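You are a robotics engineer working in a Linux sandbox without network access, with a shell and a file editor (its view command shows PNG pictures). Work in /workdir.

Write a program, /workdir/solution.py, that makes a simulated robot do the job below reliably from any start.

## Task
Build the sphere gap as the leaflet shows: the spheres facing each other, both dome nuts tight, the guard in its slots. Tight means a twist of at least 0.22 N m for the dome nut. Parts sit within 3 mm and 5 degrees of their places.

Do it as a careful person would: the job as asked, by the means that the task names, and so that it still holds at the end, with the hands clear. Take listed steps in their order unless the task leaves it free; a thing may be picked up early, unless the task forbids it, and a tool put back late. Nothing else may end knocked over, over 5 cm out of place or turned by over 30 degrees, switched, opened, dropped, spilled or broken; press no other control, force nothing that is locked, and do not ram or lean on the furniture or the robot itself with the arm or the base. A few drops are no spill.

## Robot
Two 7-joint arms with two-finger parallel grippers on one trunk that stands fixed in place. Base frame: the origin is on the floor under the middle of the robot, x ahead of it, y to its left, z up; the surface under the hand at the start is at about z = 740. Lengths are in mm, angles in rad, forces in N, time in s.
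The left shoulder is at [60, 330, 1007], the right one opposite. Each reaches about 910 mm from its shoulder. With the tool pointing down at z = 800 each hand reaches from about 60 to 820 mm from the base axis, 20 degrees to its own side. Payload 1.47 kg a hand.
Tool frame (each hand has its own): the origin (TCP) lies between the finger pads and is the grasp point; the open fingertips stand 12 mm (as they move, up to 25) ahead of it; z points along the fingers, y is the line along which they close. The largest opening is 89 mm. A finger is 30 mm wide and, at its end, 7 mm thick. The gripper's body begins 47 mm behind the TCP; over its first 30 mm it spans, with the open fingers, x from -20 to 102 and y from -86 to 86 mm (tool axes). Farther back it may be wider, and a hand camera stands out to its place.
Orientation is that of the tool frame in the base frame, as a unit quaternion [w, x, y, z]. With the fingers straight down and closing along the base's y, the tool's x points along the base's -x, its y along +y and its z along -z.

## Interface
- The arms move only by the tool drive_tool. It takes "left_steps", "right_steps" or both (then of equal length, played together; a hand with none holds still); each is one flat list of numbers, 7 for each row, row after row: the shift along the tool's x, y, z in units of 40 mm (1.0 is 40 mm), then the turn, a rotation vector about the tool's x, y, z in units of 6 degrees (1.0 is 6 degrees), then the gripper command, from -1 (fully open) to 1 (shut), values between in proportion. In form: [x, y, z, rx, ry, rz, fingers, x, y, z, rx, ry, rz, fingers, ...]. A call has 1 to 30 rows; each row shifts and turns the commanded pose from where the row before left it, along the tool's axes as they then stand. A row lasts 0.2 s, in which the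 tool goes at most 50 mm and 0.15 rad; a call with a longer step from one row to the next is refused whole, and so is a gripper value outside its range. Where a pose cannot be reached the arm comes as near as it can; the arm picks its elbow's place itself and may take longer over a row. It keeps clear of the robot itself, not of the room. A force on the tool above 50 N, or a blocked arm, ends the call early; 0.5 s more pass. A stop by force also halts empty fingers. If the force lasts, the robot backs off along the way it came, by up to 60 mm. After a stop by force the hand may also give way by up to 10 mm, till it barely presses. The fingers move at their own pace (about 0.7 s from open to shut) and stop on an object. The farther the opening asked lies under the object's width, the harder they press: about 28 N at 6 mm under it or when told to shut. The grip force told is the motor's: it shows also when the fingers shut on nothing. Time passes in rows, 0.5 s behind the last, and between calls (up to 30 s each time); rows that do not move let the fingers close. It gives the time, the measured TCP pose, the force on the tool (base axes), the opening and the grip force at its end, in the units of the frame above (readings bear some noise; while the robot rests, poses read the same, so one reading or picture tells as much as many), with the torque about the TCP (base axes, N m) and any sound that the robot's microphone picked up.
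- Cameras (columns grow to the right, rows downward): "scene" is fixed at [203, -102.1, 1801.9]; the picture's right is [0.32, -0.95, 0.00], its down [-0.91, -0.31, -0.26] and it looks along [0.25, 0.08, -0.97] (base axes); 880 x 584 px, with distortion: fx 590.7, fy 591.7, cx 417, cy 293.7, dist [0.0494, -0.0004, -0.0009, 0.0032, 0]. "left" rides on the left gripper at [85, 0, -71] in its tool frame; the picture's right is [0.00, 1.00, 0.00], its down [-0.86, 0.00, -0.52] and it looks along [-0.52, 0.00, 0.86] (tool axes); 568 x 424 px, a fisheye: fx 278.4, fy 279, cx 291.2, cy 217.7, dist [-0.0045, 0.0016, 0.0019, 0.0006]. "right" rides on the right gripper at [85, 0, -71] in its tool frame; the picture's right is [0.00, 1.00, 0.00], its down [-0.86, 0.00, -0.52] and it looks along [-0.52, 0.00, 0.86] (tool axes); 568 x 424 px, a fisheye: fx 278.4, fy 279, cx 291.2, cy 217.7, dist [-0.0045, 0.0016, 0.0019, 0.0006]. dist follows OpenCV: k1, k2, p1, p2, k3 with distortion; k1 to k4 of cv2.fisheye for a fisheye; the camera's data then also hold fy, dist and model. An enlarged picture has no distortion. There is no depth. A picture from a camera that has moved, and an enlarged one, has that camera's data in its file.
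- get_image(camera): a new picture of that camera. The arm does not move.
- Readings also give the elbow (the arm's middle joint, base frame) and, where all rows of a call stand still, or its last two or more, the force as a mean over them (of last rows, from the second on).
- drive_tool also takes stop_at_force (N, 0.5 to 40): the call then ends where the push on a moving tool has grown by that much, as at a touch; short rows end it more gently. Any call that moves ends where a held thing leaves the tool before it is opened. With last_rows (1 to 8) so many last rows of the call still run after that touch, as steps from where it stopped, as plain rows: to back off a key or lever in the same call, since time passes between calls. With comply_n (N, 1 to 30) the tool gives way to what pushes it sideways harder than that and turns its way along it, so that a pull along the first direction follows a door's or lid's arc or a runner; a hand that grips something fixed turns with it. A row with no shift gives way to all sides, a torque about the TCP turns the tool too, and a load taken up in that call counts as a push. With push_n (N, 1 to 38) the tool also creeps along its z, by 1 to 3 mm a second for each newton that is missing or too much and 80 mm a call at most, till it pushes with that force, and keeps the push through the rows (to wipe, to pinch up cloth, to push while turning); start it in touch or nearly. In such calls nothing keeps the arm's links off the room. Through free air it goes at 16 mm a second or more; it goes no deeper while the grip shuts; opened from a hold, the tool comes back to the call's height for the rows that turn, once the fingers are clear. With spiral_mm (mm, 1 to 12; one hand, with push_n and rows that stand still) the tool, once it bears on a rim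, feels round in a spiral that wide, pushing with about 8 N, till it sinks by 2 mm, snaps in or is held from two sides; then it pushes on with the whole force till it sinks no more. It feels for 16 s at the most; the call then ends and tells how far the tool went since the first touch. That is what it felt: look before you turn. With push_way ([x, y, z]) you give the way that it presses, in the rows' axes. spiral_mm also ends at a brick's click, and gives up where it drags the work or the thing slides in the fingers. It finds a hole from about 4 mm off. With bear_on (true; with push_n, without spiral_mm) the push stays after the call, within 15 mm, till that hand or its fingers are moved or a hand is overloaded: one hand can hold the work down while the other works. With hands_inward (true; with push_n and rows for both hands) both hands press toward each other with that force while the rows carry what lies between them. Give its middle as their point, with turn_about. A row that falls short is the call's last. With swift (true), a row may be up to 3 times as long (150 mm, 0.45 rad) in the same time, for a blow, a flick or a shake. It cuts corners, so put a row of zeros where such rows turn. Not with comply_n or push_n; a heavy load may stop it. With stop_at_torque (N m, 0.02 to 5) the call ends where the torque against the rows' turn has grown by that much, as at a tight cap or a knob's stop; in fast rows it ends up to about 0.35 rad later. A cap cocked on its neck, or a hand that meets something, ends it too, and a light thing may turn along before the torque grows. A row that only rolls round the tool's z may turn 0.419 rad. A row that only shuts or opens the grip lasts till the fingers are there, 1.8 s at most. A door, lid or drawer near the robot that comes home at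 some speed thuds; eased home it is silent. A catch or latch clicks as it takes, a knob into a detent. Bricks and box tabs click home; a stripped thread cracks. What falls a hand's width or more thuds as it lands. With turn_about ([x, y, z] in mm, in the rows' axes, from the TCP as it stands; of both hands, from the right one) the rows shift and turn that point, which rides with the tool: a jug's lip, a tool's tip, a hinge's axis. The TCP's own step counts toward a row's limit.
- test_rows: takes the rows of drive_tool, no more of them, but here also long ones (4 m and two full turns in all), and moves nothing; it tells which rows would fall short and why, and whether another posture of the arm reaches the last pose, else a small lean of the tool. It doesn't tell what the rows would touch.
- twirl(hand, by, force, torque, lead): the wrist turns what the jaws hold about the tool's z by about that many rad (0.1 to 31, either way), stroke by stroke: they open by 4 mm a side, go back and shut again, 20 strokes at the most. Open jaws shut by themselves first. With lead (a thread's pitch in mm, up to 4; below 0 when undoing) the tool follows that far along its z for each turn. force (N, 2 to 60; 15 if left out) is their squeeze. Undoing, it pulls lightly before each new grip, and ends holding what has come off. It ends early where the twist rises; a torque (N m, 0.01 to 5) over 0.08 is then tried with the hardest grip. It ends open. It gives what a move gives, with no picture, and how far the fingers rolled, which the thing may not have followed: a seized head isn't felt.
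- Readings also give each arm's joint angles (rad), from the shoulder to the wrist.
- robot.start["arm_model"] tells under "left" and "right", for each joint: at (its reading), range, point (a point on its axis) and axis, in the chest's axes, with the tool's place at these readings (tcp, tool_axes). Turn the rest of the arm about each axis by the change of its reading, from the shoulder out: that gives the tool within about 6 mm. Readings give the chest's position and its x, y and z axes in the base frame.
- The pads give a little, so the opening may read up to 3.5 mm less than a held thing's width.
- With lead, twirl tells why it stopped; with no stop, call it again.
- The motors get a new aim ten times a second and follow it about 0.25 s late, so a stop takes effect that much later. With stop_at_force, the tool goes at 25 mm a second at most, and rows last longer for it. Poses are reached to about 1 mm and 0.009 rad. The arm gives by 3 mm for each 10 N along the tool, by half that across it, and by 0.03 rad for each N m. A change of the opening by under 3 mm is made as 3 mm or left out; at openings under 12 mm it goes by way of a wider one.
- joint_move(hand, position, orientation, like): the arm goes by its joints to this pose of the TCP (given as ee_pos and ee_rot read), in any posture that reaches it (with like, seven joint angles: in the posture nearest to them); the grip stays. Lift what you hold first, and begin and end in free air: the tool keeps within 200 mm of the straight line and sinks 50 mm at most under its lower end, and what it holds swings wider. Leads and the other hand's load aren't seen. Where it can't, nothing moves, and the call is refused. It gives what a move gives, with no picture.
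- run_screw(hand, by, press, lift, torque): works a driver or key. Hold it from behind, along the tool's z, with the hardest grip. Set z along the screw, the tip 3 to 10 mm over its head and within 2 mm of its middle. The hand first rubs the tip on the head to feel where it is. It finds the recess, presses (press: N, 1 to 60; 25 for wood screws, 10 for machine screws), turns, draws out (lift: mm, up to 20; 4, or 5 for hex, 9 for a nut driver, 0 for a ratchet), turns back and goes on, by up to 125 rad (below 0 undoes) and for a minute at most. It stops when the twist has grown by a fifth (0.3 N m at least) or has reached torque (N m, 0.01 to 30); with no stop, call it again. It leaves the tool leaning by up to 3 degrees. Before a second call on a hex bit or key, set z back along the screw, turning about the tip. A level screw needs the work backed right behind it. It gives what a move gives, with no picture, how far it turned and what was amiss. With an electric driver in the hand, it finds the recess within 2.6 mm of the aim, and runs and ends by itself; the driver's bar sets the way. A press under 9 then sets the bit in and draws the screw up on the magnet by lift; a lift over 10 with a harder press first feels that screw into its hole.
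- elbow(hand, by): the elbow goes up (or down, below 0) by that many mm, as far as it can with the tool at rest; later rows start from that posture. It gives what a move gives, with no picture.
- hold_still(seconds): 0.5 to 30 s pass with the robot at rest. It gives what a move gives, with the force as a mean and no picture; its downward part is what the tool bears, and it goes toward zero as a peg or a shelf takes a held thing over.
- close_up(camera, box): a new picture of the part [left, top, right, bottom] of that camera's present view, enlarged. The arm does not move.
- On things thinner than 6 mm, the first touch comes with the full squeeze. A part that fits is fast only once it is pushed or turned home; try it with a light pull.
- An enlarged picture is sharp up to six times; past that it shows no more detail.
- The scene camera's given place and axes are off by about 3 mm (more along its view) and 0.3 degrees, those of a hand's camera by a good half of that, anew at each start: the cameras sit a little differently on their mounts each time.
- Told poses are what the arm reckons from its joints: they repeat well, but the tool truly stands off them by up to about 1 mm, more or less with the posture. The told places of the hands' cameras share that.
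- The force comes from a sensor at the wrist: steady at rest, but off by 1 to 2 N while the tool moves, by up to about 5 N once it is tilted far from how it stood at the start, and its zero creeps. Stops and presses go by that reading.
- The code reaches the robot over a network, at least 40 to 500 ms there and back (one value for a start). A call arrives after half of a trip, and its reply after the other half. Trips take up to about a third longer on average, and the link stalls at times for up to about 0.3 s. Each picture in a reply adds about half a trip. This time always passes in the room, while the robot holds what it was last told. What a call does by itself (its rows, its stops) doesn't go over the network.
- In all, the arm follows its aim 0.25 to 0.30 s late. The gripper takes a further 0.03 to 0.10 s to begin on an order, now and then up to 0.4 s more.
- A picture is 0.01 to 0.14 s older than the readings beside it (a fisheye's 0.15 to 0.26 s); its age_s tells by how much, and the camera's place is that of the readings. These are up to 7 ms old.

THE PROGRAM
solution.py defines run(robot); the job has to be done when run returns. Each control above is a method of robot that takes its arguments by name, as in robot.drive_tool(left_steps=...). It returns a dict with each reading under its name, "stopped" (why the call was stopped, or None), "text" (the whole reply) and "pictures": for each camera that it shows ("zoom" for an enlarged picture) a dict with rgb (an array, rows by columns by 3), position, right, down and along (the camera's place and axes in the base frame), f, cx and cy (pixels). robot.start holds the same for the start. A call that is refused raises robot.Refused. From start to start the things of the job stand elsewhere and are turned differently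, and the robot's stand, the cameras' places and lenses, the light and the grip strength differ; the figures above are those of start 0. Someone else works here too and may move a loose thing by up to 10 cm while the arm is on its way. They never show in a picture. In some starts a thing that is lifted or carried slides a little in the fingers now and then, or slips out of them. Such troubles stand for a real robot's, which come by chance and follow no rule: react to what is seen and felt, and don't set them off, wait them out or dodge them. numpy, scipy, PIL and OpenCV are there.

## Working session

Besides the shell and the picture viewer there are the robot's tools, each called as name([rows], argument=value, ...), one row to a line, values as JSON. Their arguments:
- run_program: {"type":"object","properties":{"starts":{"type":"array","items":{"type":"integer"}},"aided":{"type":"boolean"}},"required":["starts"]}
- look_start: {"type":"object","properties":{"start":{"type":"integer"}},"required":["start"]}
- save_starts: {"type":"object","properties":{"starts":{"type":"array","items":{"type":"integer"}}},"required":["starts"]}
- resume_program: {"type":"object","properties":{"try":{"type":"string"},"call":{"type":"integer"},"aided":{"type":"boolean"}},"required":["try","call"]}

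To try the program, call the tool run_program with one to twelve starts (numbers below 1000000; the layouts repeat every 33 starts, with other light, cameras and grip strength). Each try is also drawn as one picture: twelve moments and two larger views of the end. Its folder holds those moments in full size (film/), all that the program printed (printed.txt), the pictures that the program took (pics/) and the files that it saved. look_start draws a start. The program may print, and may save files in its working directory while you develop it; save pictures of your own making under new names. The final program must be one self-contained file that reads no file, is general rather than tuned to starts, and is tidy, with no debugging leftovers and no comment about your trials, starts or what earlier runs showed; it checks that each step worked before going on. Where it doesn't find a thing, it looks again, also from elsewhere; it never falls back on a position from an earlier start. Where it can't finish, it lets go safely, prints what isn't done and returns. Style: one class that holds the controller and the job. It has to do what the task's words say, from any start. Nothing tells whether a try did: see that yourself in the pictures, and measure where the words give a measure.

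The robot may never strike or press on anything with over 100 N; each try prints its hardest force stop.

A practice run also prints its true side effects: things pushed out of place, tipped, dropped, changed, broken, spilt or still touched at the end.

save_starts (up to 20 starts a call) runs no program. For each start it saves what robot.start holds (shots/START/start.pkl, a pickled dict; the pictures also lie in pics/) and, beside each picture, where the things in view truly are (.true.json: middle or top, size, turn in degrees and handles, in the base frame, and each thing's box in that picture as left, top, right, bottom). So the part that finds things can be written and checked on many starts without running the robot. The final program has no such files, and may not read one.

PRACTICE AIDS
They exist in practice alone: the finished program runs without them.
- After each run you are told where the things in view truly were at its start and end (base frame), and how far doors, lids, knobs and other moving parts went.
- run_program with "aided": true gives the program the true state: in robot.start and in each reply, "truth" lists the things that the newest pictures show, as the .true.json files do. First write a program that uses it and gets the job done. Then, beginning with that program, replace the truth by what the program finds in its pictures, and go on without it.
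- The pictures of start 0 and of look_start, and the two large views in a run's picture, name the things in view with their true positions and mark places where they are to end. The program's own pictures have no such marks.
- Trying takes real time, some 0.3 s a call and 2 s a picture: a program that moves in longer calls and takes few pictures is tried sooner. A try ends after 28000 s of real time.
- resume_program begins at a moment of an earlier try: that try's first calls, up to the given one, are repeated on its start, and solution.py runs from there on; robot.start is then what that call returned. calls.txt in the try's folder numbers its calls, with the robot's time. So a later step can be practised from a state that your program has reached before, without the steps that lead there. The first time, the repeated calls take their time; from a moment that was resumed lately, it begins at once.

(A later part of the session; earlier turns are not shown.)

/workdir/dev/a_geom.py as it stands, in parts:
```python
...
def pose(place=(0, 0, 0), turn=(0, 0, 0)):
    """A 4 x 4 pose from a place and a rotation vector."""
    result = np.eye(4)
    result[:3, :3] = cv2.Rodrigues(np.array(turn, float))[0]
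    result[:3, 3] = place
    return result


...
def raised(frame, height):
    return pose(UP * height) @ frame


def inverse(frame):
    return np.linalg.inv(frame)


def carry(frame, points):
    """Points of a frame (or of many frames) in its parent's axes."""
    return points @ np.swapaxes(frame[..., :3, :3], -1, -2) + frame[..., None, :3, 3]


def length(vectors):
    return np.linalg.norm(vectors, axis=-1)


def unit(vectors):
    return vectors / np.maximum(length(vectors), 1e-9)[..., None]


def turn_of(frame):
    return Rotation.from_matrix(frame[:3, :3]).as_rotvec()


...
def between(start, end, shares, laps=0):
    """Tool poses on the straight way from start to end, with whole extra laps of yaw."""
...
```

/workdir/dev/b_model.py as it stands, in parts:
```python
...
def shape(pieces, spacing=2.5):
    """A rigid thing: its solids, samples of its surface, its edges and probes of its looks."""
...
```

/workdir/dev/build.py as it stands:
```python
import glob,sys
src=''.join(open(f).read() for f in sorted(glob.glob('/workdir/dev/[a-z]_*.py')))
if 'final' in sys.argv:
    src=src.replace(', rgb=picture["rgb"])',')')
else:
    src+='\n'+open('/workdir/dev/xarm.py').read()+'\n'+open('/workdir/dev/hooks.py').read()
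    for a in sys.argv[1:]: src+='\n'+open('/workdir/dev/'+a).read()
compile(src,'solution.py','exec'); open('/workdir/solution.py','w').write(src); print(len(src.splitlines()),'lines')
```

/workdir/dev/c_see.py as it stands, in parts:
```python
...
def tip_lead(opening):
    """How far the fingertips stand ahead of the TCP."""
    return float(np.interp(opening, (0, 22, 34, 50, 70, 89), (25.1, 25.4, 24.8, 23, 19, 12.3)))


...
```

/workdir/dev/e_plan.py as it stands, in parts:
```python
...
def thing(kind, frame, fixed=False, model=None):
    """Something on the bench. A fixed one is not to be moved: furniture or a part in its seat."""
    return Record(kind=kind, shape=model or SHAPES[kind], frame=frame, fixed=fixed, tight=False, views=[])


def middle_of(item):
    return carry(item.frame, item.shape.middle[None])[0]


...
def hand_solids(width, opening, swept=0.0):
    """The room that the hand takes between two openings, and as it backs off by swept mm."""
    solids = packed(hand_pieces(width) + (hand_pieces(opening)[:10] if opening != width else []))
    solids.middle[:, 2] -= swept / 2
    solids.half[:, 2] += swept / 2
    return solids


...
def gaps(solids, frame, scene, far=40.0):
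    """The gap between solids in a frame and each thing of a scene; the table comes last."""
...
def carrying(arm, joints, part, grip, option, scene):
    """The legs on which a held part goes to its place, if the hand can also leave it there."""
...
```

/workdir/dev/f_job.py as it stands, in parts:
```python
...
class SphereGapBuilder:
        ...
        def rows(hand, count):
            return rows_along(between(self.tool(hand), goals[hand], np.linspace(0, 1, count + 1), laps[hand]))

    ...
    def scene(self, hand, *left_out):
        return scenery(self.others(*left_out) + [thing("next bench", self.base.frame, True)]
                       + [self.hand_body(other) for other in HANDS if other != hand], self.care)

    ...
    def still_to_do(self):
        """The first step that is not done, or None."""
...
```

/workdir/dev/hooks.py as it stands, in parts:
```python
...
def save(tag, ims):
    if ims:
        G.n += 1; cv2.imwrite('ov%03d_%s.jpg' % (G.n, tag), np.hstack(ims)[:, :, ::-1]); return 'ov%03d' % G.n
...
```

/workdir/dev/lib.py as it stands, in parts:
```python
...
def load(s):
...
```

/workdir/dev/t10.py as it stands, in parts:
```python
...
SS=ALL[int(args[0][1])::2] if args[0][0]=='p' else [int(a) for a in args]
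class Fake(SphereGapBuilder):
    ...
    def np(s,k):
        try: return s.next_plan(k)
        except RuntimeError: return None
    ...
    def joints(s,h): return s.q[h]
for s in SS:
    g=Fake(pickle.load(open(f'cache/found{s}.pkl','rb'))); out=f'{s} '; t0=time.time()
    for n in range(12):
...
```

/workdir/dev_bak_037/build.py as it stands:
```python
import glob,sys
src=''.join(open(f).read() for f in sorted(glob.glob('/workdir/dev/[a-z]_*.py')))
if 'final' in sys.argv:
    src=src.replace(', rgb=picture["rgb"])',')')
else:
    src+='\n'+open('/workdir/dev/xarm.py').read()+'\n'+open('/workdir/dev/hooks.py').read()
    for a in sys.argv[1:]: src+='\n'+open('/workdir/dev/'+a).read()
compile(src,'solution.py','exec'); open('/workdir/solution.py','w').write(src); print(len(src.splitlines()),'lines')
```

```bash
cd /workdir/dev && python3 build.py >/dev/null && cat > t43.py <<'E'
exec(open('t10.py').read().split('for s in SS:')[0])
def plain(r): return {k:v for k,v in vars(r).items()}
for s in SS:
    g=Fake(pickle.load(open(f'cache/found{s}.pkl','rb'))); out=[]; t0=time.time()
    for n in range(12):
        k=g.still_to_do()
        if k is None: break
        p=g.np(k)
        if p is None: break
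        out.append(dict(things=[(t.kind,t.frame.copy(),t.fixed) for t in g.things],part=[t is p.part for t in g.things].index(True),hand=p.hand,
            grip=plain(p.grip),frame=p.option.frame,seating=p.seating,joints=p.legs[-1].joints,care=g.care,
            bearer=[t is p.option.place.bearer for t in g.things].index(True) if p.seating else None))
        p.part.frame=p.option.frame; p.part.fixed=p.seating; p.part.tight=True
    pickle.dump(out,open(f'cache/moves{s}.pkl','wb')); print(s,len(out),'%.0fs'%(time.time()-t0),flush=True)
E
cat par.sh; timeout 570 sh par.sh t43.py | tail -40; sed -n 1,140p a_geom.py; grep -n "def hand_pieces" -A32 *.py | head -60
```

```text
cd /workdir/dev; export OMP_NUM_THREADS=1 OPENBLAS_NUM_THREADS=1; python3 $1 p0 > o0.txt 2>&1 & python3 $1 p1 > o1.txt 2>&1; wait; sort -n o0.txt o1.txt
23 7 15s
99 11 67s
100 9 43s
101 8 30s
102 7 21s
103 7 29s
104 8 27s
105 8 27s
106 9 31s
107 8 43s
108 8 33s
109 7 23s
110 8 24s
111 9 39s
112 7 21s
113 9 29s
114 10 37s
115 8 21s
116 8 15s
117 7 14s
118 9 43s
119 8 19s
120 7 22s
121 11 59s
123 10 54s
124 8 33s
125 8 21s
126 7 10s
127 8 29s
128 9 50s
129 8 24s
130 8 27s
131 8 37s
"""Builds the sphere gap: two posts, two electrodes, two dome nuts and the guard."""
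from contextlib import suppress
from functools import lru_cache, partial
from itertools import product
from types import SimpleNamespace as Record

import cv2
import numpy as np
from scipy.spatial import cKDTree
from scipy.spatial.transform import Rotation

TABLE = 740.0
LOWEST_ELBOW = TABLE + 320
HANDS = {"left": 1, "right": -1}
FULL_OPENING = 89.0
UP = np.array([0.0, 0.0, 1.0])
DOWNWARD = np.diag([-1.0, 1.0, -1.0, 1.0])


# ---------------------------------------------------------------- poses

def pose(place=(0, 0, 0), turn=(0, 0, 0)):
    """A 4 x 4 pose from a place and a rotation vector."""
    result = np.eye(4)
    result[:3, :3] = cv2.Rodrigues(np.array(turn, float))[0]
    result[:3, 3] = place
    return result


def poses(places, turns):
    """Many poses at once."""
    places, turns = np.broadcast_arrays(np.array(places, float), np.array(turns, float))
    result = np.tile(np.eye(4), (len(places), 1, 1))
    result[:, :3, :3] = Rotation.from_rotvec(turns.copy()).as_matrix()
    result[:, :3, 3] = places
    return result


def spin(axis, degrees):
    return pose(turn=np.eye(3)["xyz".index(axis)] * np.radians(degrees))


def raised(frame, height):
    return pose(UP * height) @ frame


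def inverse(frame):
    return np.linalg.inv(frame)


def carry(frame, points):
    """Points of a frame (or of many frames) in its parent's axes."""
    return points @ np.swapaxes(frame[..., :3, :3], -1, -2) + frame[..., None, :3, 3]


def length(vectors):
    return np.linalg.norm(vectors, axis=-1)


def unit(vectors):
    return vectors / np.maximum(length(vectors), 1e-9)[..., None]


def turn_of(frame):
    return Rotation.from_matrix(frame[:3, :3]).as_rotvec()


def close_by(one, other, shift=20.0, degrees=20.0):
    miss = inverse(one) @ other
    return length(miss[:3, 3]) < shift and length(turn_of(miss)) < np.radians(degrees)


def wrapped(angle):
    return (angle + np.pi) % (2 * np.pi) - np.pi


def lean_and_yaw(tool):
    """Splits a tool's orientation into a turn about the vertical and a lean after it."""
    axis = np.cross(-UP, tool[:3, 2])
    lean = unit(axis) * np.arctan2(length(axis), -tool[2, 2])
    level = pose(turn=-lean) @ tool @ DOWNWARD
    return lean, np.arctan2(level[1, 0], level[0, 0])


def between(start, end, shares, laps=0):
    """Tool poses on the straight way from start to end, with whole extra laps of yaw."""
    (lean0, yaw0), (lean1, yaw1) = lean_and_yaw(start), lean_and_yaw(end)
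    shares = np.asarray(shares, float)[:, None]
    yaws = yaw0 + shares * (wrapped(yaw1 - yaw0) + 2 * np.pi * laps)
    places = start[:3, 3] + shares * (end[:3, 3] - start[:3, 3])
    return poses(places, lean0 + shares * (lean1 - lean0)) @ poses((0, 0, 0), yaws * UP) @ DOWNWARD


def rows_along(path):
    """The shifts (mm) and turns (degrees) in the tool's own axes that lead along a path."""
    steps = inverse(path[:-1]) @ path[1:]
    return np.c_[steps[:, :3, 3], Rotation.from_matrix(steps[:, :3, :3]).as_rotvec(degrees=True)]


# ---------------------------------------------------------------- the arm

def arm_state(arm, joints):
    """The tool's pose in the chest's axes and each joint's point and axis."""
    frame, points, axes = np.eye(4), [], []
    for point, axis, angle in zip(arm.points, arm.axes, joints - arm.zero):
        points.append(frame[:3, :3] @ point + frame[:3, 3])
        axes.append(frame[:3, :3] @ axis)
        step = pose(turn=axis * angle)
        step[:3, 3] = point - step[:3, :3] @ point
        frame = frame @ step
    return frame @ arm.tool, np.array(points), np.array(axes)


def follow(arm, joints, path):
    """The joint angles at the end of a path of tool poses, and the least room on the way:
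    below zero, a joint nears its end or the elbow sinks to where it might touch things."""
    room = np.inf
    for target in inverse(arm.chest) @ path:
        for _ in range(8):
            tool, points, axes = arm_state(arm, joints)
            miss = np.r_[(target[:3, 3] - tool[:3, 3]) / 300, turn_of(target @ inverse(tool))]
            if length(miss) < 0.01:
                break
            gain = np.c_[np.cross(axes, tool[:3, 3] - points) / 300, axes].T
            joints = joints + gain.T @ np.linalg.solve(gain @ gain.T + 0.003 * np.eye(6), miss)
        else:
            return joints, -np.inf
        play = np.minimum(joints - arm.range[:, 0], arm.range[:, 1] - joints).min()
        room = min(room, play - 0.12, (carry(arm.chest, points)[3, 2] - LOWEST_ELBOW) / 500)
    return joints, room
c_see.py:142:def hand_pieces(opening):
c_see.py-143-    """The gripper in its tool frame: the two pads first, the camera and its stalk last."""
c_see.py-144-    inner, tip = opening / 2, tip_lead(opening)
c_see.py-145-    knee_y = np.interp(opening, (0, 34, 89), (53, 69, 87))
c_see.py-146-    knee_z = np.interp(opening, (0, 34, 89), (-33, -42, -60))
c_see.py-147-    fingers = [block("black", x, sorted(side * np.array(y)), z) for x, y, z in (
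c_see.py-148-        (16, (inner, inner + 7), (tip - 40, tip)),
c_see.py-149-        (8, (inner + 5, inner + 14.5), (tip - 45, tip - 8.5)),
c_see.py-150-        (14, (inner + 1, inner + 20), (-50, tip - 40)),
c_see.py-151-        (10, (inner + 15, inner + 36), (-70, tip - 50)),
c_see.py-152-        (8, (45, knee_y), (-90, knee_z))) for side in (1, -1)]
c_see.py-153-    return fingers + [
c_see.py-154-        block("paper", (-19, 31), 53, (-85, -47)), block("paper", (-30, 37), 53, (-150, -85)),
c_see.py-155-        block("black", (-57, -30), 18, (-122, -81)), drum("paper", 40, (-300, -150)),
c_see.py-156-        block("black", (35, 80), 6, (-128, -88)), block("black", (74, 112), 15, (-101, -65))]
c_see.py-157-
c_see.py-158-
c_see.py-159-def make_view(picture, tool, opening):
c_see.py-160-    camera = pose(picture["position"])
c_see.py-161-    axes = np.array([picture[key] for key in ("right", "down", "along")], float).T
c_see.py-162-    camera[:3, :3] = Rotation.from_matrix(axes).as_matrix()
c_see.py-163-    rgb = np.asarray(picture["rgb"], np.float32)
c_see.py-164-    wide = picture.get("model") == "fisheye"
c_see.py-165-    logs = np.log(cv2.GaussianBlur(rgb, (0, 0), 0.7) + 12)
c_see.py-166-    tones = np.dstack([logs.mean(2), 1.5 * (logs[..., 0] - logs[..., 1]), 1.2 * (logs[..., 1] - logs[..., 2])])
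c_see.py-167-    valid = np.zeros(rgb.shape[:2], np.float32)
c_see.py-168-    valid[2:-2, 2:-2] = 1
c_see.py-169-    centre = float(picture["cx"]), float(picture["cy"])
c_see.py-170-    if wide:
c_see.py-171-        valid *= length(np.dstack(np.mgrid[:len(valid), :valid.shape[1]][::-1]) - centre) < 280
c_see.py-172-    slopes = length(tones[2:] - tones[:-2])
c_see.py-173-    return Record(camera=camera, told=camera, tool=tool, hand=packed(hand_pieces(opening)[:-2]),
c_see.py-174-                  focus=(float(picture["f"]), float(picture.get("fy", picture["f"]))), centre=centre,
```

```bash
cd /workdir/dev && cat > drop.py <<'E'
"""My own rough drop model, from the measured shapes."""
import mujoco
def quat(F): x,y,z,w=Rotation.from_matrix(F[:3,:3]).as_quat(); return f'{w} {x} {y} {z}'
def v3(a): return ' '.join('%.5f'%(x/1000) for x in a)
def geoms(solids,extra='',masses=None):
    out=''
    for i,(m,h,r) in enumerate(zip(solids.middle,solids.half,solids.round)):
        t,size=('sphere',v3(h[:1])) if r[2] and abs(h[0]-h[2])<0.5 else ('ellipsoid',v3(h)) if r[2] else ('cylinder',v3(h[[0,2]])) if r[0] else ('box',v3(h))
        out+=f'<geom type="{t}" size="{size}" pos="{v3(m)}" {extra} '+(f'mass="{masses[i]}"' if masses else '')+'/>'
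    return out
MASS={'electrode':[0.015,0.03,0.005,0.07],'nut':[0.04,0.03,0.001],'post':[0.02,0.03,0.06,0.05,0.01]+[0.004]*5,'guard':[0.015,0.01,0.03,0.001,0.03,0.001]}
def world(things,kind,width,damp=1.0,roll=1e-4):
    B=things[0].frame[:3,3]; x=''
    x+=f'<geom type="box" pos="{v3(B+(60,-300,-20))}" size="{v3((275,620,20))}"/>'
    for t in things: x+=f'<body pos="{v3(t.frame[:3,3])}" quat="{quat(t.frame)}">{geoms(t.shape.solids)}</body>'
    tip=tip_lead(width)
    fing=''.join(f'<body gravcomp="1"><joint type="slide" axis="0 {-s} 0" damping="300" armature="0.5" range="-0.05 {width/2000-0.0001}"/><geom name="pad{s}" type="box" size="{v3((15,3.5,20))}" pos="{v3((0,s*(width/2+3.5),tip-20))}" mass="0.05" priority="1" condim="4" friction="1 0.01 0" contype="2" conaffinity="0" solref="0.01 1"/></body>' for s in (1,-1))
    xml=f'''<mujoco><option timestep="0.001" cone="elliptic" impratio="5" integrator="implicitfast"/><default><geom condim="6" friction="0.6 0.002 {roll}" solref="0.005 {damp}"/></default><worldbody>{x}
    <body name="part"><freejoint/>{geoms(SHAPES[kind].solids,'conaffinity="3"',MASS[kind])}</body>
    <body name="hand" gravcomp="1"><freejoint/><inertial pos="0 0 0" mass="1e4" diaginertia="1e3 1e3 1e3"/>{fing}</body></worldbody></mujoco>'''
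    m=mujoco.MjModel.from_xml_string(xml); return m,mujoco.MjData(m),B
def setq(q,F): q[:3]=F[:3,3]/1000; x,y,z,w=Rotation.from_matrix(F[:3,:3]).as_quat(); q[3:7]=w,x,y,z
def fall(W,tool,grip_tool,vel,rng,ramp=None,trace=None):
    m,d,B=W; mujoco.mj_resetData(m,d); pads=[m.geom('pad1').id,m.geom('pad-1').id]
    tool=pose(rng.normal(0,(1.5,1.5,1)))@tool@pose(turn=rng.normal(0,0.015,3))
    setq(d.qpos[:7],tool@pose(rng.normal(0,(0.7,0,0.7)))@inverse(grip_tool)); setq(d.qpos[7:14],tool)
    d.qvel[:3]=d.qvel[6:9]=vel/1000; d.qpos[:3]-=vel/1000*0.06; d.qpos[7:10]-=vel/1000*0.06; d.qfrc_applied[12:14]=25
    m.geom_friction[pads]=1,0.01,0; mujoco.mj_step(m,d,60)
    ramp=rng.choice([0.0,0.1,0.3]) if ramp is None else ramp
    for k in range(10 if ramp else 0):
        mu=0.15*(0.6**k); m.geom_friction[pads]=mu,0.01*mu,0; mujoco.mj_step(m,d,int(ramp*100))
    m.geom_friction[pads]=0.002,1e-5,0
    for k in range(50):
        if k==3: d.qvel[6:9]=0
        if k==7: d.qpos[9]+=1
        mujoco.mj_step(m,d,100)
        if trace is not None: trace.append((d.qpos[:3]*1000).round())
        if d.qpos[2]<0.68: return None
        if k>7 and length(d.qvel[:3])<0.004: break
    F=pose(d.qpos[:3]*1000); w,x,y,z=d.qpos[3:7]; F[:3,:3]=Rotation.from_quat([x,y,z,w]).as_matrix(); return F
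def moves(s):
    for mv in pickle.load(open(f'cache/moves{s}.pkl','rb')):
        T=[thing(*t) for t in mv['things']]; part=T[mv['part']]
        yield Record(things=T,part=part,others=[t for t in T if t is not part],grip=Record(**mv['grip']),hand=mv['hand'],joints=mv['joints'],care=mv['care'],seating=mv['seating'],
            option=Record(frame=mv['frame'],place=Record(frame=mv['frame'],bearer=T[mv['bearer']] if mv['seating'] else None)))
E
cat > t44.py <<'E'
exec(open('t10.py').read().split('for s in SS:')[0]); exec(open('drop.py').read())
rng=np.random.default_rng(0)
for s in SS:
  for mv in moves(s):
    if mv.part.kind not in('electrode','nut'): continue
    S=mv.part.frame@mv.grip.tool; print(s,mv.part.kind,mv.seating,middle_of(mv.part).round(),'w',mv.grip.width,mv.grip.depth)
    for damp in (1,0.5):
      W=world(mv.others,mv.part.kind,mv.grip.width,damp)
      for ramp in (0,0.3):
        out=f'   damp {damp} ramp {ramp}: '; t0=time.time()
        for h in (20,40,65,100,140):
            R=[fall(W,raised(S,h),mv.grip.tool,UP*75,rng,ramp) for _ in range(10)]
            D=[length((F-mv.part.frame)[:2,3]) for F in R if F is not None]
            out+='h%d lost %d d %.0f | '%(h,10-len(D),np.median(D) if D else -1)
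        print(out,'%.1fs'%(time.time()-t0),flush=True)
E
OMP_NUM_THREADS=1 timeout 500 python3 t44.py 100 119
```

```text
100 electrode False [638.  -3. 757.] w 9.6 4
   damp 1 ramp 0: h20 lost 0 d 13 | h40 lost 0 d 19 | h65 lost 0 d 23 | h100 lost 0 d 18 | h140 lost 0 d 24 |  1.1s
   damp 1 ramp 0.3: h20 lost 0 d 19 | h40 lost 0 d 25 | h65 lost 0 d 29 | h100 lost 0 d 33 | h140 lost 0 d 45 |  1.4s
   damp 0.5 ramp 0: h20 lost 0 d 16 | h40 lost 0 d 21 | h65 lost 0 d 23 | h100 lost 0 d 20 | h140 lost 0 d 37 |  1.4s
   damp 0.5 ramp 0.3: h20 lost 0 d 19 | h40 lost 0 d 27 | h65 lost 0 d 34 | h100 lost 0 d 44 | h140 lost 0 d 52 |  1.6s
100 electrode True [ 378. -280.  756.] w 23.6 9
   damp 1 ramp 0: h20 lost 0 d 5 | h40 lost 0 d 3 | h65 lost 0 d 5 | h100 lost 0 d 4 | h140 lost 0 d 6 |  0.9s
   damp 1 ramp 0.3: h20 lost 0 d 7 | h40 lost 0 d 17 | h65 lost 0 d 29 | h100 lost 0 d 45 | h140 lost 0 d 62 |  1.5s
   damp 0.5 ramp 0: h20 lost 0 d 4 | h40 lost 0 d 5 | h65 lost 0 d 7 | h100 lost 0 d 7 | h140 lost 0 d 7 |  1.3s
   damp 0.5 ramp 0.3: h20 lost 0 d 10 | h40 lost 0 d 19 | h65 lost 0 d 31 | h100 lost 0 d 53 | h140 lost 0 d 66 |  2.1s
100 electrode False [394. 162. 760.] w 9.6 6
   damp 1 ramp 0: h20 lost 10 d -1 | h40 lost 10 d -1 | h65 lost 10 d -1 | h100 lost 10 d -1 | h140 lost 10 d -1 |  0.6s
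   damp 1 ramp 0.3: h20 lost 10 d -1 | h40 lost 10 d -1 | h65 lost 10 d -1 | h100 lost 10 d -1 | h140 lost 10 d -1 |  0.9s
   damp 0.5 ramp 0: h20 lost 10 d -1 | h40 lost 10 d -1 | h65 lost 10 d -1 | h100 lost 10 d -1 | h140 lost 10 d -1 |  0.5s
   damp 0.5 ramp 0.3: h20 lost 10 d -1 | h40 lost 10 d -1 | h65 lost 10 d -1 | h100 lost 10 d -1 | h140 lost 10 d -1 |  0.9s
100 electrode True [380.  -0. 756.] w 23.6 9
   damp 1 ramp 0: h20 lost 0 d 4 | h40 lost 0 d 4 | h65 lost 0 d 4 | h100 lost 0 d 5 | h140 lost 0 d 7 |  0.9s
   damp 1 ramp 0.3: h20 lost 0 d 9 | h40 lost 0 d 18 | h65 lost 0 d 29 | h100 lost 1 d 47 | h140 lost 6 d 61 |  1.4s
   damp 0.5 ramp 0: h20 lost 0 d 3 | h40 lost 0 d 6 | h65 lost 0 d 7 | h100 lost 0 d 8 | h140 lost 0 d 3 |  0.9s
   damp 0.5 ramp 0.3: h20 lost 0 d 10 | h40 lost 0 d 20 | h65 lost 0 d 30 | h100 lost 3 d 51 | h140 lost 6 d 69 |  1.6s
100 nut True [ 421. -159.  752.] w 33.4 7
   damp 1 ramp 0: h20 lost 0 d 2 | h40 lost 0 d 5 | h65 lost 0 d 8 | h100 lost 0 d 13 | h140 lost 0 d 3 |  0.8s
   damp 1 ramp 0.3: h20 lost 0 d 5 | h40 lost 0 d 4 | h65 lost 0 d 10 | h100 lost 0 d 16 | h140 lost 0 d 16 |  1.5s
   damp 0.5 ramp 0: h20 lost 0 d 3 | h40 lost 0 d 5 | h65 lost 0 d 10 | h100 lost 0 d 16 | h140 lost 0 d 22 |  0.9s
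   damp 0.5 ramp 0.3: h20 lost 0 d 5 | h40 lost 0 d 17 | h65 lost 0 d 25 | h100 lost 3 d 38 | h140 lost 1 d 22 |  1.4s
100 nut True [ 635. -326.  752.] w 33.4 3.5
   damp 1 ramp 0: h20 lost 0 d 3 | h40 lost 0 d 5 | h65 lost 0 d 6 | h100 lost 0 d 12 | h140 lost 0 d 8 |  0.9s
   damp 1 ramp 0.3: h20 lost 0 d 4 | h40 lost 0 d 5 | h65 lost 0 d 7 | h100 lost 0 d 12 | h140 lost 0 d 20 |  1.3s
   damp 0.5 ramp 0: h20 lost 0 d 3 | h40 lost 0 d 7 | h65 lost 0 d 7 | h100 lost 0 d 15 | h140 lost 0 d 17 |  0.8s
   damp 0.5 ramp 0.3: h20 lost 0 d 6 | h40 lost 0 d 8 | h65 lost 0 d 13 | h100 lost 0 d 13 | h140 lost 0 d 29 |  1.2s
119 electrode False [395.  47. 766.] w 23.6 4
   damp 1 ramp 0: h20 lost 0 d 6 | h40 lost 0 d 11 | h65 lost 0 d 12 | h100 lost 0 d 10 | h140 lost 0 d 10 |  0.8s
   damp 1 ramp 0.3: h20 lost 0 d 8 | h40 lost 0 d 22 | h65 lost 0 d 32 | h100 lost 0 d 44 | h140 lost 0 d 47 |  1.4s
   damp 0.5 ramp 0: h20 lost 0 d 7 | h40 lost 0 d 11 | h65 lost 0 d 10 | h100 lost 0 d 5 | h140 lost 0 d 5 |  0.8s
   damp 0.5 ramp 0.3: h20 lost 0 d 8 | h40 lost 0 d 22 | h65 lost 0 d 37 | h100 lost 0 d 47 | h140 lost 1 d 55 |  1.5s
119 electrode True [318. 181. 763.] w 23.6 9
   damp 1 ramp 0: h20 lost 3 d 1 | h40 lost 7 d 3 | h65 lost 2 d 3 | h100 lost 3 d 2 | h140 lost 7 d 4 |  0.9s
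   damp 1 ramp 0.3: h20 lost 2 d 3 | h40 lost 5 d 70 | h65 lost 1 d 27 | h100 lost 2 d 39 | h140 lost 0 d 51 |  1.5s
   damp 0.5 ramp 0: h20 lost 4 d 2 | h40 lost 6 d 3 | h65 lost 8 d 3 | h100 lost 4 d 3 | h140 lost 7 d 3 |  1.0s
   damp 0.5 ramp 0.3: h20 lost 2 d 67 | h40 lost 1 d 62 | h65 lost 0 d 32 | h100 lost 0 d 52 | h140 lost 1 d 55 |  1.9s
119 electrode True [281.   0. 756.] w 23.6 9
   damp 1 ramp 0: h20 lost 0 d 6 | h40 lost 0 d 4 | h65 lost 0 d 6 | h100 lost 0 d 4 | h140 lost 0 d 4 |  0.9s
   damp 1 ramp 0.3: h20 lost 0 d 9 | h40 lost 0 d 17 | h65 lost 0 d 29 | h100 lost 0 d 48 | h140 lost 0 d 61 |  1.4s
   damp 0.5 ramp 0: h20 lost 0 d 5 | h40 lost 0 d 6 | h65 lost 0 d 6 | h100 lost 0 d 5 | h140 lost 0 d 7 |  1.3s
   damp 0.5 ramp 0.3: h20 lost 0 d 10 | h40 lost 0 d 18 | h65 lost 0 d 29 | h100 lost 0 d 52 | h140 lost 0 d 67 |  1.5s
119 nut True [ 289. -140.  752.] w 33.4 7
   damp 1 ramp 0: h20 lost 0 d 2 | h40 lost 0 d 4 | h65 lost 0 d 3 | h100 lost 0 d 5 | h140 lost 0 d 17 |  0.8s
   damp 1 ramp 0.3: h20 lost 0 d 4 | h40 lost 0 d 7 | h65 lost 0 d 9 | h100 lost 1 d 9 | h140 lost 1 d 18 |  1.4s
   damp 0.5 ramp 0: h20 lost 0 d 3 | h40 lost 0 d 5 | h65 lost 0 d 7 | h100 lost 1 d 14 | h140 lost 4 d 15 |  0.9s
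   damp 0.5 ramp 0.3: h20 lost 0 d 5 | h40 lost 1 d 8 | h65 lost 0 d 16 | h100 lost 2 d 19 | h140 lost 3 d 20 |  1.3s
119 nut True [ 271. -221.  752.] w 33.4 7
   damp 1 ramp 0: h20 lost 0 d 2 | h40 lost 0 d 3 | h65 lost 0 d 4 | h100 lost 0 d 8 | h140 lost 0 d 5 |  0.8s
   damp 1 ramp 0.3: h20 lost 0 d 3 | h40 lost 0 d 6 | h65 lost 0 d 9 | h100 lost 0 d 16 | h140 lost 0 d 8 |  1.4s
   damp 0.5 ramp 0: h20 lost 0 d 3 | h40 lost 0 d 5 | h65 lost 0 d 11 | h100 lost 0 d 13 | h140 lost 1 d 21 |  0.9s
   damp 0.5 ramp 0.3: h20 lost 0 d 4 | h40 lost 0 d 11 | h65 lost 1 d 18 | h100 lost 1 d 32 | h140 lost 1 d 27 |  1.4s
```

```bash
cd /workdir/dev && cat > t45.py <<'E'
exec(open('t10.py').read().split('for s in SS:')[0]); exec(open('drop.py').read())
rng=np.random.default_rng(0)
def samples(legs,gap=12):
    P=[];V=[]
    for i,w in enumerate(legs):
        n=length((w.end-w.path[0])[:3,3]); sh=np.linspace(0,len(w.path)-1,2+int(n/2))
        fine=between(w.path[0],w.end,np.linspace(0,1,2+int(n/2)),w.laps)[1:]
        P+=list(fine); V+=[unit((w.end-w.path[0])[:3,3])*(60 if i in(0,len(legs)-1) else 25 if w.slow else 110*min(1,n/25/max(1,np.degrees(length(turn_of(inverse(w.path[0])@w.end)))/6)))]*len(fine)
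    P=np.array(P); S=np.r_[0,np.cumsum(length(np.diff(P[:,:3,3],axis=0)))]
    return [(d,P[np.searchsorted(S,d)],V[np.searchsorted(S,d)]) for d in np.arange(30,S[-1]-25,gap)]
def risk(mv,legs,n=4):
    Ws=[world(mv.others,mv.part.kind,mv.grip.width,d) for d in(1,0.6)]
    return np.array([(d,np.mean([fall(Ws[i%2],T,mv.grip.tool,v,rng,(0,0,0.2,0.2)[i%4]) is None for i in range(n)])) for d,T,v in samples(legs)]).reshape(-1,2)
def scene_of(g,mv):
    g.things=mv.things; g.base=mv.things[0]; g.care=mv.care; return g.scene(mv.hand,mv.part)
def text(R): return ''.join(' .:*#'[int(np.ceil(r*4))] if r else '_' for r in R[:,1])
if __name__=='__main__' and 'quiet' not in globals():
 for s in SS:
  g=Fake(pickle.load(open(f'cache/found{s}.pkl','rb')))
  for i,mv in enumerate(moves(s)):
    if mv.part.kind=='guard': continue
    legs=carrying(g.arms[mv.hand],mv.joints,mv.part,mv.grip,mv.option,scene_of(g,mv))
    if not legs: print(s,i,'none'); continue
    R=risk(mv,legs)
    if len(R): print(s,i,mv.part.kind,'seat' if mv.seating else 'park','%.2f %.2f'%(R[:,1].mean(),R[R[:,0]<220,1].mean()),(middle_of(mv.part)-g.base.frame[:3,3]).round(),'w%.0f'%mv.grip.width,len(legs),text(R),flush=True)
E
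timeout 570 sh par.sh t45.py > r45.txt; awk '{k=$3" "$4; n[k]++; a[k]+=$5; b[k]+=$6} END{for(k in n) print k,n[k],a[k]/n[k],b[k]/n[k]}' r45.txt; grep electrode r45.txt
```

```text
electrode seat 66 0.0848485 0.0992424
post park 7 0.0642857 0.09
nut park 3 0.0133333 0.0133333
electrode park 29 0.110345 0.0844828
post seat 66 0.0345455 0.0743939
nut seat 66 0.0613636 0.0133333
23 2 electrode seat 0.07 0.00 [-137.  114.   17.] w24 3 _________________:::_
23 3 electrode seat 0.29 0.53 [-203.  217.   17.] w24 3 ..:**:***..:***_.__.##..*:*.___________________:._
99 0 electrode park 0.08 0.00 [ 31. 105.  25.] w10 3 _________________________________*:*:.*_______.
99 5 electrode seat 0.11 0.03 [-160. -220.   16.] w24 3 ______..______________::#.::.___._____
99 6 electrode park 0.07 0.07 [-145.  162.   17.] w10 3 _________*
99 7 electrode seat 0.02 0.00 [-160.   60.   16.] w24 3 _____________________________..__
100 0 electrode park 0.01 0.00 [98. 58. 17.] w10 3 ____________________________________:
100 3 electrode seat 0.20 0.19 [-161. -219.   16.] w24 3 __________::**..______.::::*:.:___.___
100 4 electrode park 0.38 0.34 [-145.  223.   20.] w10 3 #*::**.:_______:#
100 5 electrode seat 0.00 0.00 [-160.   61.   16.] w24 3 ________________________________
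101 2 electrode seat 0.07 0.06 [-128.   55.   16.] w24 3 _________::_______:_
101 3 electrode park 0.04 0.04 [-162.  192.   20.] w10 3 ___________:
101 4 electrode seat 0.04 0.00 [-160.   80.   16.] w24 3 ______________________________.*.__
102 2 electrode seat 0.36 0.41 [-87. -94.  17.] w24 3 ___.:::::#*.*::___
102 3 electrode seat 0.04 0.03 [-68. 241.  33.] w24 3 __________:___________:.____
103 2 electrode seat 0.01 0.02 [-115.  -66.   23.] w24 3 ______________.___
103 3 electrode seat 0.00 0.00 [135. -50.  17.] w24 3 _________________________________
104 0 electrode park 0.04 0.00 [44. 25. 27.] w24 3 ___________________._.:
104 3 electrode seat 0.01 0.00 [-145.   49.   18.] w24 3 ___________________._____
104 4 electrode seat 0.08 0.00 [-160. -100.   16.] w24 3 _____________________________.:**..._
105 0 electrode park 0.00 0.00 [ 44. -23.  27.] w24 3 ________________
105 3 electrode seat 0.07 0.06 [-125.   12.   17.] w24 3 _____________:.._____:.__
105 4 electrode seat 0.05 0.00 [  40. -200.   16.] w24 3 ________________.*_
106 0 electrode park 0.07 0.00 [-48. 140.  17.] w24 3 __________________________::_:#:________________..
106 4 electrode seat 0.07 0.05 [-143.   15.   17.] w24 3 ______:______._______*.__
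106 5 electrode seat 0.04 0.02 [-101. -220.   16.] w24 3 _______________.:___
107 2 electrode seat 0.04 0.00 [-85. 204.  35.] w24 3 ________________._...__
107 3 electrode park 0.17 0.00 [128. -24.  17.] w10 3 _____________________.:#:##.____.###___________:
107 4 electrode seat 0.00 0.00 [-160.   40.   16.] w24 3 ________________________________
108 3 electrode seat 0.01 0.00 [-72. 220.  35.] w24 3 _____________________._____
108 4 electrode seat 0.35 0.59 [-165.  -20.   17.] w24 3 ###:*:*****#_______________
109 2 electrode seat 0.13 0.13 [-80.  86.  17.] w24 3 ______:___*:.__
109 3 electrode seat 0.03 0.00 [-51. 238.  36.] w24 3 ______________________________________*.__._____
110 3 electrode seat 0.12 0.17 [-108.   31.   18.] w24 3 ___._._:._:__.:.______
110 4 electrode seat 0.00 0.00 [-164.  135.   18.] w24 3 ____________________
111 0 electrode park 0.05 0.05 [-68. -28.  28.] w24 3 _____________:.
111 3 electrode seat 0.11 0.12 [-160.  -60.   16.] w24 3 _________#:.__.___
111 4 electrode park 0.12 0.06 [-146.  215.   20.] w10 3 _______:._.________:#
111 5 electrode seat 0.06 0.00 [-160.   -0.   16.] w24 3 ________________________.#.._
112 2 electrode seat 0.03 0.03 [-124.  103.   17.] w24 3 _____________:_
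112 3 electrode seat 0.37 0.88 [-148.  305.   20.] w24 3 ############*:*___________..___:#***#._______________
113 0 electrode park 0.42 0.34 [55. 85. 23.] w10 3 _______._*##:.*####_.
113 1 electrode park 0.08 0.05 [-35. -42.  29.] w24 3 ______________:.._:
113 4 electrode seat 0.11 0.12 [-160.   60.   16.] w24 3 _________:::.__..___
113 5 electrode seat 0.00 0.00 [-160. -200.   16.] w24 3 _____________________
114 0 electrode park 0.16 0.16 [-73.  -2.  27.] w24 3 _______:::.
114 1 electrode park 0.00 0.00 [-70. 132.  17.] w10 3 ________________________________
114 5 electrode seat 0.00 0.00 [ -80. -180.   16.] w24 3 ________________
114 6 electrode seat 0.00 0.00 [-160.  -40.   16.] w24 3 __________________________
115 2 electrode seat 0.17 0.17 [-148.   19.   17.] w24 3 _____________*##.::____
115 3 electrode park 0.09 0.12 [ -1. 286.  21.] w10 3 __.:::.____________________:
115 4 electrode seat 0.07 0.00 [-160.   80.   16.] w24 3 ____________________#*__
116 3 electrode seat 0.00 0.00 [-78. 221.  35.] w24 3 ___________________________
116 4 electrode seat 0.16 0.33 [-188.  163.   17.] w24 3 __...._...##:::_________.______.____
117 2 electrode seat 0.00 0.00 [-15. 218.  36.] w24 3 _____________
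117 3 electrode seat 0.23 0.25 [-167.   22.   16.] w24 3 ___.:::______.###*:________
118 0 electrode park 0.07 0.00 [-65.  99.  23.] w10 3 ____________________.::_________________:#
118 1 electrode park 0.00 0.00 [-86. 176.  17.] w24 3 ________
118 4 electrode seat 0.01 0.02 [-120.   60.   16.] w24 3 _______________._
118 5 electrode seat 0.28 0.33 [-161. -159.   16.] w24 3 __________##*#:#.___
119 0 electrode park 0.44 0.44 [-46.   7.  26.] w24 3 ____##**
119 3 electrode seat 0.12 0.22 [-124.  142.   23.] w24 3 _::.*....:______.._______________
119 4 electrode seat 0.19 0.08 [-160.  -40.   16.] w24 3 ______________.###:_*..___
120 2 electrode seat 0.00 0.00 [-140.   47.   17.] w24 3 __________________
120 3 electrode seat 0.29 0.53 [-176.  194.   17.] w24 3 .:::**::*::::::::::*:#:______..___.___________:__
121 0 electrode park 0.17 0.17 [-35.  24.  29.] w24 3 ______*_____:*:
121 1 electrode park 0.00 0.00 [  1. 189.  21.] w10 3 ________________
121 6 electrode seat 0.02 0.02 [-140.  140.   16.] w24 3 ______________._
121 7 electrode seat 0.07 0.00 [-160.   20.   16.] w24 3 _________________________::*._
123 0 electrode park 0.14 0.14 [-122.   39.   18.] w10 3 _____::
123 4 electrode seat 0.00 0.00 [-113.  249.   24.] w24 3 ______________________________
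123 5 electrode seat 0.15 0.16 [-160.   40.   16.] w24 3 _____________:###_______
124 0 electrode park 0.30 0.22 [38. 99. 23.] w10 3 _________:*##__._###__:
124 3 electrode seat 0.00 0.00 [ -1. 238.  35.] w24 3 ___________________________
124 4 electrode seat 0.01 0.00 [-160.  101.   16.] w24 3 _______________________________._____
125 0 electrode park 0.09 0.09 [-34.   2.  28.] w24 3 _________:___::________.:_
125 3 electrode seat 0.05 0.03 [-160.  -40.   16.] w24 3 _______________:_:___.____
125 4 electrode seat 0.12 0.03 [-183.  131.   17.] w24 3 ___________:____________________**##:.._
126 2 electrode seat 0.04 0.03 [ 44. 270.  34.] w24 3 ___________:_____________:_._
126 3 electrode seat 0.22 0.50 [-188.  265.   18.] w24 3 #######:_______::*__________________________*:.__
127 0 electrode park 0.00 0.00 [-88. 132.  17.] w10 3 _____
127 3 electrode seat 0.00 0.00 [-120.  120.   16.] w24 3 _______________
127 4 electrode seat 0.03 0.06 [-202.  177.   17.] w24 3 _____:_.__.___________________________________._
128 0 electrode park 0.01 0.00 [-67. 105.  23.] w10 3 ____________________________________:
128 3 electrode seat 0.00 0.00 [-160. -180.   16.] w24 3 ___________________________________
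128 4 electrode park 0.06 0.06 [-137.  -21.   17.] w10 3 _______:
128 5 electrode seat 0.03 0.00 [-160.   60.   16.] w24 3 _________________..____.___
129 0 electrode park 0.04 0.00 [-20. 184.  21.] w10 3 _________________:_.
129 3 electrode seat 0.07 0.08 [-160.   40.   16.] w24 3 _________:_._..____
129 4 electrode seat 0.09 0.00 [-171.  213.   17.] w24 3 _____________________..__...::__.#.______
130 3 electrode seat 0.00 0.00 [-143.  -73.   17.] w24 3 ______________________
130 4 electrode seat 0.00 0.00 [-94. 203.  36.] w24 3 ________________________
131 0 electrode park 0.10 0.10 [  7. 101.  29.] w24 3 _______*_____.:
131 3 electrode seat 0.06 0.00 [-107.  -13.   22.] w24 3 _________________:*_.___
131 4 electrode seat 0.23 0.27 [-160.  100.   16.] w24 3 ________.###._:.__._
```

```bash
cd /workdir/dev && cat > t46.py <<'E'
quiet=1; exec(open('t45.py').read())
D=[]
for s in SS:
  g=Fake(pickle.load(open(f'cache/found{s}.pkl','rb')))
  for i,mv in enumerate(moves(s)):
    if mv.part.kind=='guard': continue
    sc=scene_of(g,mv); S=mv.part.frame@mv.grip.tool; E=mv.option.frame@mv.grip.tool
    Ws=[world(mv.others,mv.part.kind,mv.grip.width,d) for d in(1,0.6)]; n=0
    for _ in range(400):
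        a=rng.random(); T=between(S,E,[a*(rng.random()<0.5)])[0]; T[:3,3]=S[:3,3]+a*(E-S)[:3,3]+rng.normal(0,45,3); T[2,3]=S[2,3]+rng.choice([20,35,60,100,150,170])
        F=T@inverse(mv.grip.tool)
        if gaps(mv.part.shape.solids,F,sc).min()<8 or gaps(hand_solids(mv.grip.width,mv.grip.width),T,sc).min()<5: continue
        loc=carry(inverse(g.base.frame),carry(F,mv.part.shape.middle[None]))[0]
        if loc[1]>205 or loc[0]>310 or loc[1]<-140: continue
        v=UP*60 if rng.random()<0.5 else unit(np.r_[rng.normal(0,1,2),0])*rng.choice([40,110])
        D.append((s,i,F,v,np.mean([fall(Ws[k%2],T,mv.grip.tool,v,rng,(0,0,0.2,0.2)[k]) is None for k in range(4)]))); n+=1
        if n==(60 if mv.part.kind=='electrode' else 30): break
  print(s,len(D),flush=True)
pickle.dump(D,open(f'cache/drops{args[0]}.pkl','wb'))
E
timeout 1500 sh par.sh t46.py | tail -3
```

```text
Still running in the background as job /tmp/bash_jobs.1000/9d3be33cb371 (pid 13428).
```

```bash
cd /workdir/dev && cat > t47.py <<'E'
import sys; sys.argv=['x','p0']
quiet=1; exec(open('t45.py').read())
D=pickle.load(open('cache/dropsp0.pkl','rb'))+pickle.load(open('cache/dropsp1.pkl','rb')); M={s:list(moves(s)) for s in ALL}; rows=[]; C={}
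for s,i,F,v,y in D:
    mv=M[s][i]
    if (s,i) not in C: P=np.concatenate([carry(t.frame,t.shape.cloud) for t in mv.others]); C[s,i]=cKDTree(P[:,:2]),P
    tree,P=C[s,i]; B=mv.things[0].frame; pts=carry(F,mv.part.shape.cloud); loc=carry(inverse(B),carry(F,mv.part.shape.middle[None]))[0]
    d=tree.query(pts[::7,:2])[0]; vl=B[:3,:3].T@v
    com=carry(F,np.array([[0,0,{'electrode':30,'nut':11,'post':70}[mv.part.kind]]])); dc=tree.query(com[:,:2])[0][0]
    rows.append((['electrode','nut','post'].index(mv.part.kind),y,215-loc[1],320-loc[0],pts[:,2].min()-TABLE,d.min(),(d<4).mean(),vl[1],dc,mv.grip.width))
R=np.array(rows); np.save('cache/rows.npy',R)
for k in range(3):
    r=R[R[:,0]==k]; print(['electrode','nut','post'][k],len(r),r[:,1].mean())
    e=np.minimum(r[:,2],r[:,3])
    for name,sel in (('bare',r[:,5]>8),('near',(r[:,5]<=8)&(r[:,6]<0.1)),('partly',(r[:,6]>=0.1)&(r[:,6]<0.9)),('over',r[:,6]>=0.9)):
        for h0,h1 in((0,45),(45,110),(110,300)):
            print('  %-7s h%3d '%(name,h0),' '.join('%.2f(%3d)'%(r[m,1].mean() if m.any() else 0,m.sum()) for e0,e1 in((0,40),(40,70),(70,110),(110,160),(160,220),(220,400)) for m in [sel&(e>=e0)&(e<e1)&(r[:,4]>=h0)&(r[:,4]<h1)]))
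    print('  by v to front',[ '%.2f'%r[(r[:,7]>=a)&(r[:,7]<b)&(e<110),1].mean() for a,b in((-200,-50),(-50,-5),(-5,5),(5,50),(50,200))])
E
timeout 500 python3 t47.py
```

```text
electrode 5700 0.1507456140350877
  bare    h  0  0.50(115) 0.19(138) 0.08(211) 0.08( 69) 0.00(  9) 0.01( 19)
  bare    h 45  0.42(120) 0.13(169) 0.06(262) 0.03( 90) 0.00( 10) 0.00( 18)
  bare    h110  0.42(108) 0.12(166) 0.05(238) 0.06(115) 0.00( 18) 0.01( 34)
  near    h  0  0.53(  8) 0.16( 19) 0.09( 69) 0.11( 58) 0.00( 12) 0.00(  7)
  near    h 45  0.69(  8) 0.16( 22) 0.12( 92) 0.11(117) 0.04( 14) 0.00( 17)
  near    h110  0.61( 21) 0.20( 31) 0.12(117) 0.13(141) 0.00( 27) 0.00( 23)
  partly  h  0  0.82( 10) 0.39( 24) 0.12( 51) 0.20(135) 0.02( 59) 0.00( 27)
  partly  h 45  0.62( 19) 0.32( 48) 0.22(131) 0.19(367) 0.09(186) 0.00( 88)
  partly  h110  0.69( 22) 0.37( 78) 0.19(198) 0.15(581) 0.14(481) 0.01(196)
  over    h  0  0.00(  0) 0.00(  0) 0.00(  1) 0.00(  0) 0.00(  2) 0.00(  1)
  over    h 45  0.00(  0) 0.00(  2) 0.09( 11) 0.00(  3) 0.08( 15) 0.00(  4)
  over    h110  0.00(  0) 0.88(  4) 0.07( 15) 0.00(  5) 0.22(162) 0.01( 62)
  by v to front ['0.14', '0.17', '0.15', '0.24', '0.49']
nut 2070 0.05676328502415459
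  bare    h  0  0.06( 18) 0.00( 44) 0.00(112) 0.00( 75) 0.00( 10) 0.00( 55)
  bare    h 45  0.10( 10) 0.03( 55) 0.00(114) 0.00(134) 0.00( 32) 0.00( 77)
  bare    h110  0.33( 15) 0.09( 61) 0.04(100) 0.00(155) 0.00( 71) 0.01(108)
  near    h  0  0.00(  0) 0.00(  1) 0.00(  1) 0.00(  5) 0.00(  0) 0.00(  7)
  near    h 45  0.00(  0) 0.00(  0) 0.00(  0) 0.00( 22) 0.00(  1) 0.02( 11)
  near    h110  0.00(  0) 0.00(  1) 0.00(  1) 0.03( 30) 0.03( 16) 0.00( 26)
  partly  h  0  0.00(  0) 0.00(  0) 0.00(  0) 0.00(  0) 0.00(  1) 0.00(  6)
  partly  h 45  0.00(  0) 0.25(  1) 0.00(  2) 0.06( 52) 0.13( 19) 0.01( 35)
  partly  h110  0.00(  0) 0.00(  0) 0.12(  2) 0.13( 74) 0.16(125) 0.07( 95)
  over    h  0  0.00(  0) 0.00(  0) 0.00(  0) 0.00(  0) 0.00(  0) 0.00(  2)
  over    h 45  0.00(  0) 0.00(  0) 0.00(  1) 0.08(  3) 0.04(  6) 0.00(  6)
  over    h110  0.00(  0) 0.00(  0) 0.00(  0) 0.00(  0) 0.29(177) 0.03( 95)
  by v to front ['0.01', '0.03', '0.03', '0.02', '0.10']
post 2190 0.06518264840182648
  bare    h  0  0.38( 13) 0.09( 22) 0.07( 35) 0.01( 32) 0.00(  7) 0.00( 14)
  bare    h 45  0.42( 16) 0.26( 21) 0.08( 27) 0.02( 33) 0.00(  9) 0.00( 25)
  bare    h110  0.51( 21) 0.34( 17) 0.20( 35) 0.01( 39) 0.00( 11) 0.00( 23)
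  near    h  0  0.38(  2) 0.23( 13) 0.08( 12) 0.00( 43) 0.00( 27) 0.00( 22)
  near    h 45  0.25(  1) 0.30( 10) 0.13( 17) 0.01( 38) 0.00( 16) 0.00( 18)
  near    h110  0.64(  7) 0.25(  5) 0.14( 21) 0.01( 50) 0.00( 30) 0.00( 26)
  partly  h  0  0.64(  7) 0.00(  5) 0.06( 12) 0.00( 55) 0.00( 51) 0.00( 34)
  partly  h 45  0.42( 10) 0.44( 17) 0.16( 27) 0.01( 90) 0.00(107) 0.00( 58)
  partly  h110  0.82( 15) 0.36( 20) 0.19( 35) 0.01(116) 0.00(104) 0.00( 78)
  over    h  0  1.00(  1) 0.33(  3) 0.00(  2) 0.00(  1) 0.00( 30) 0.00( 25)
  over    h 45  1.00(  1) 0.59( 11) 0.22( 18) 0.13( 13) 0.00(116) 0.00( 80)
  over    h110  1.00(  1) 0.75(  2) 0.36( 16) 0.07( 10) 0.00(150) 0.00(111)
  by v to front ['0.15', '0.21', '0.27', '0.32', '0.41']
```

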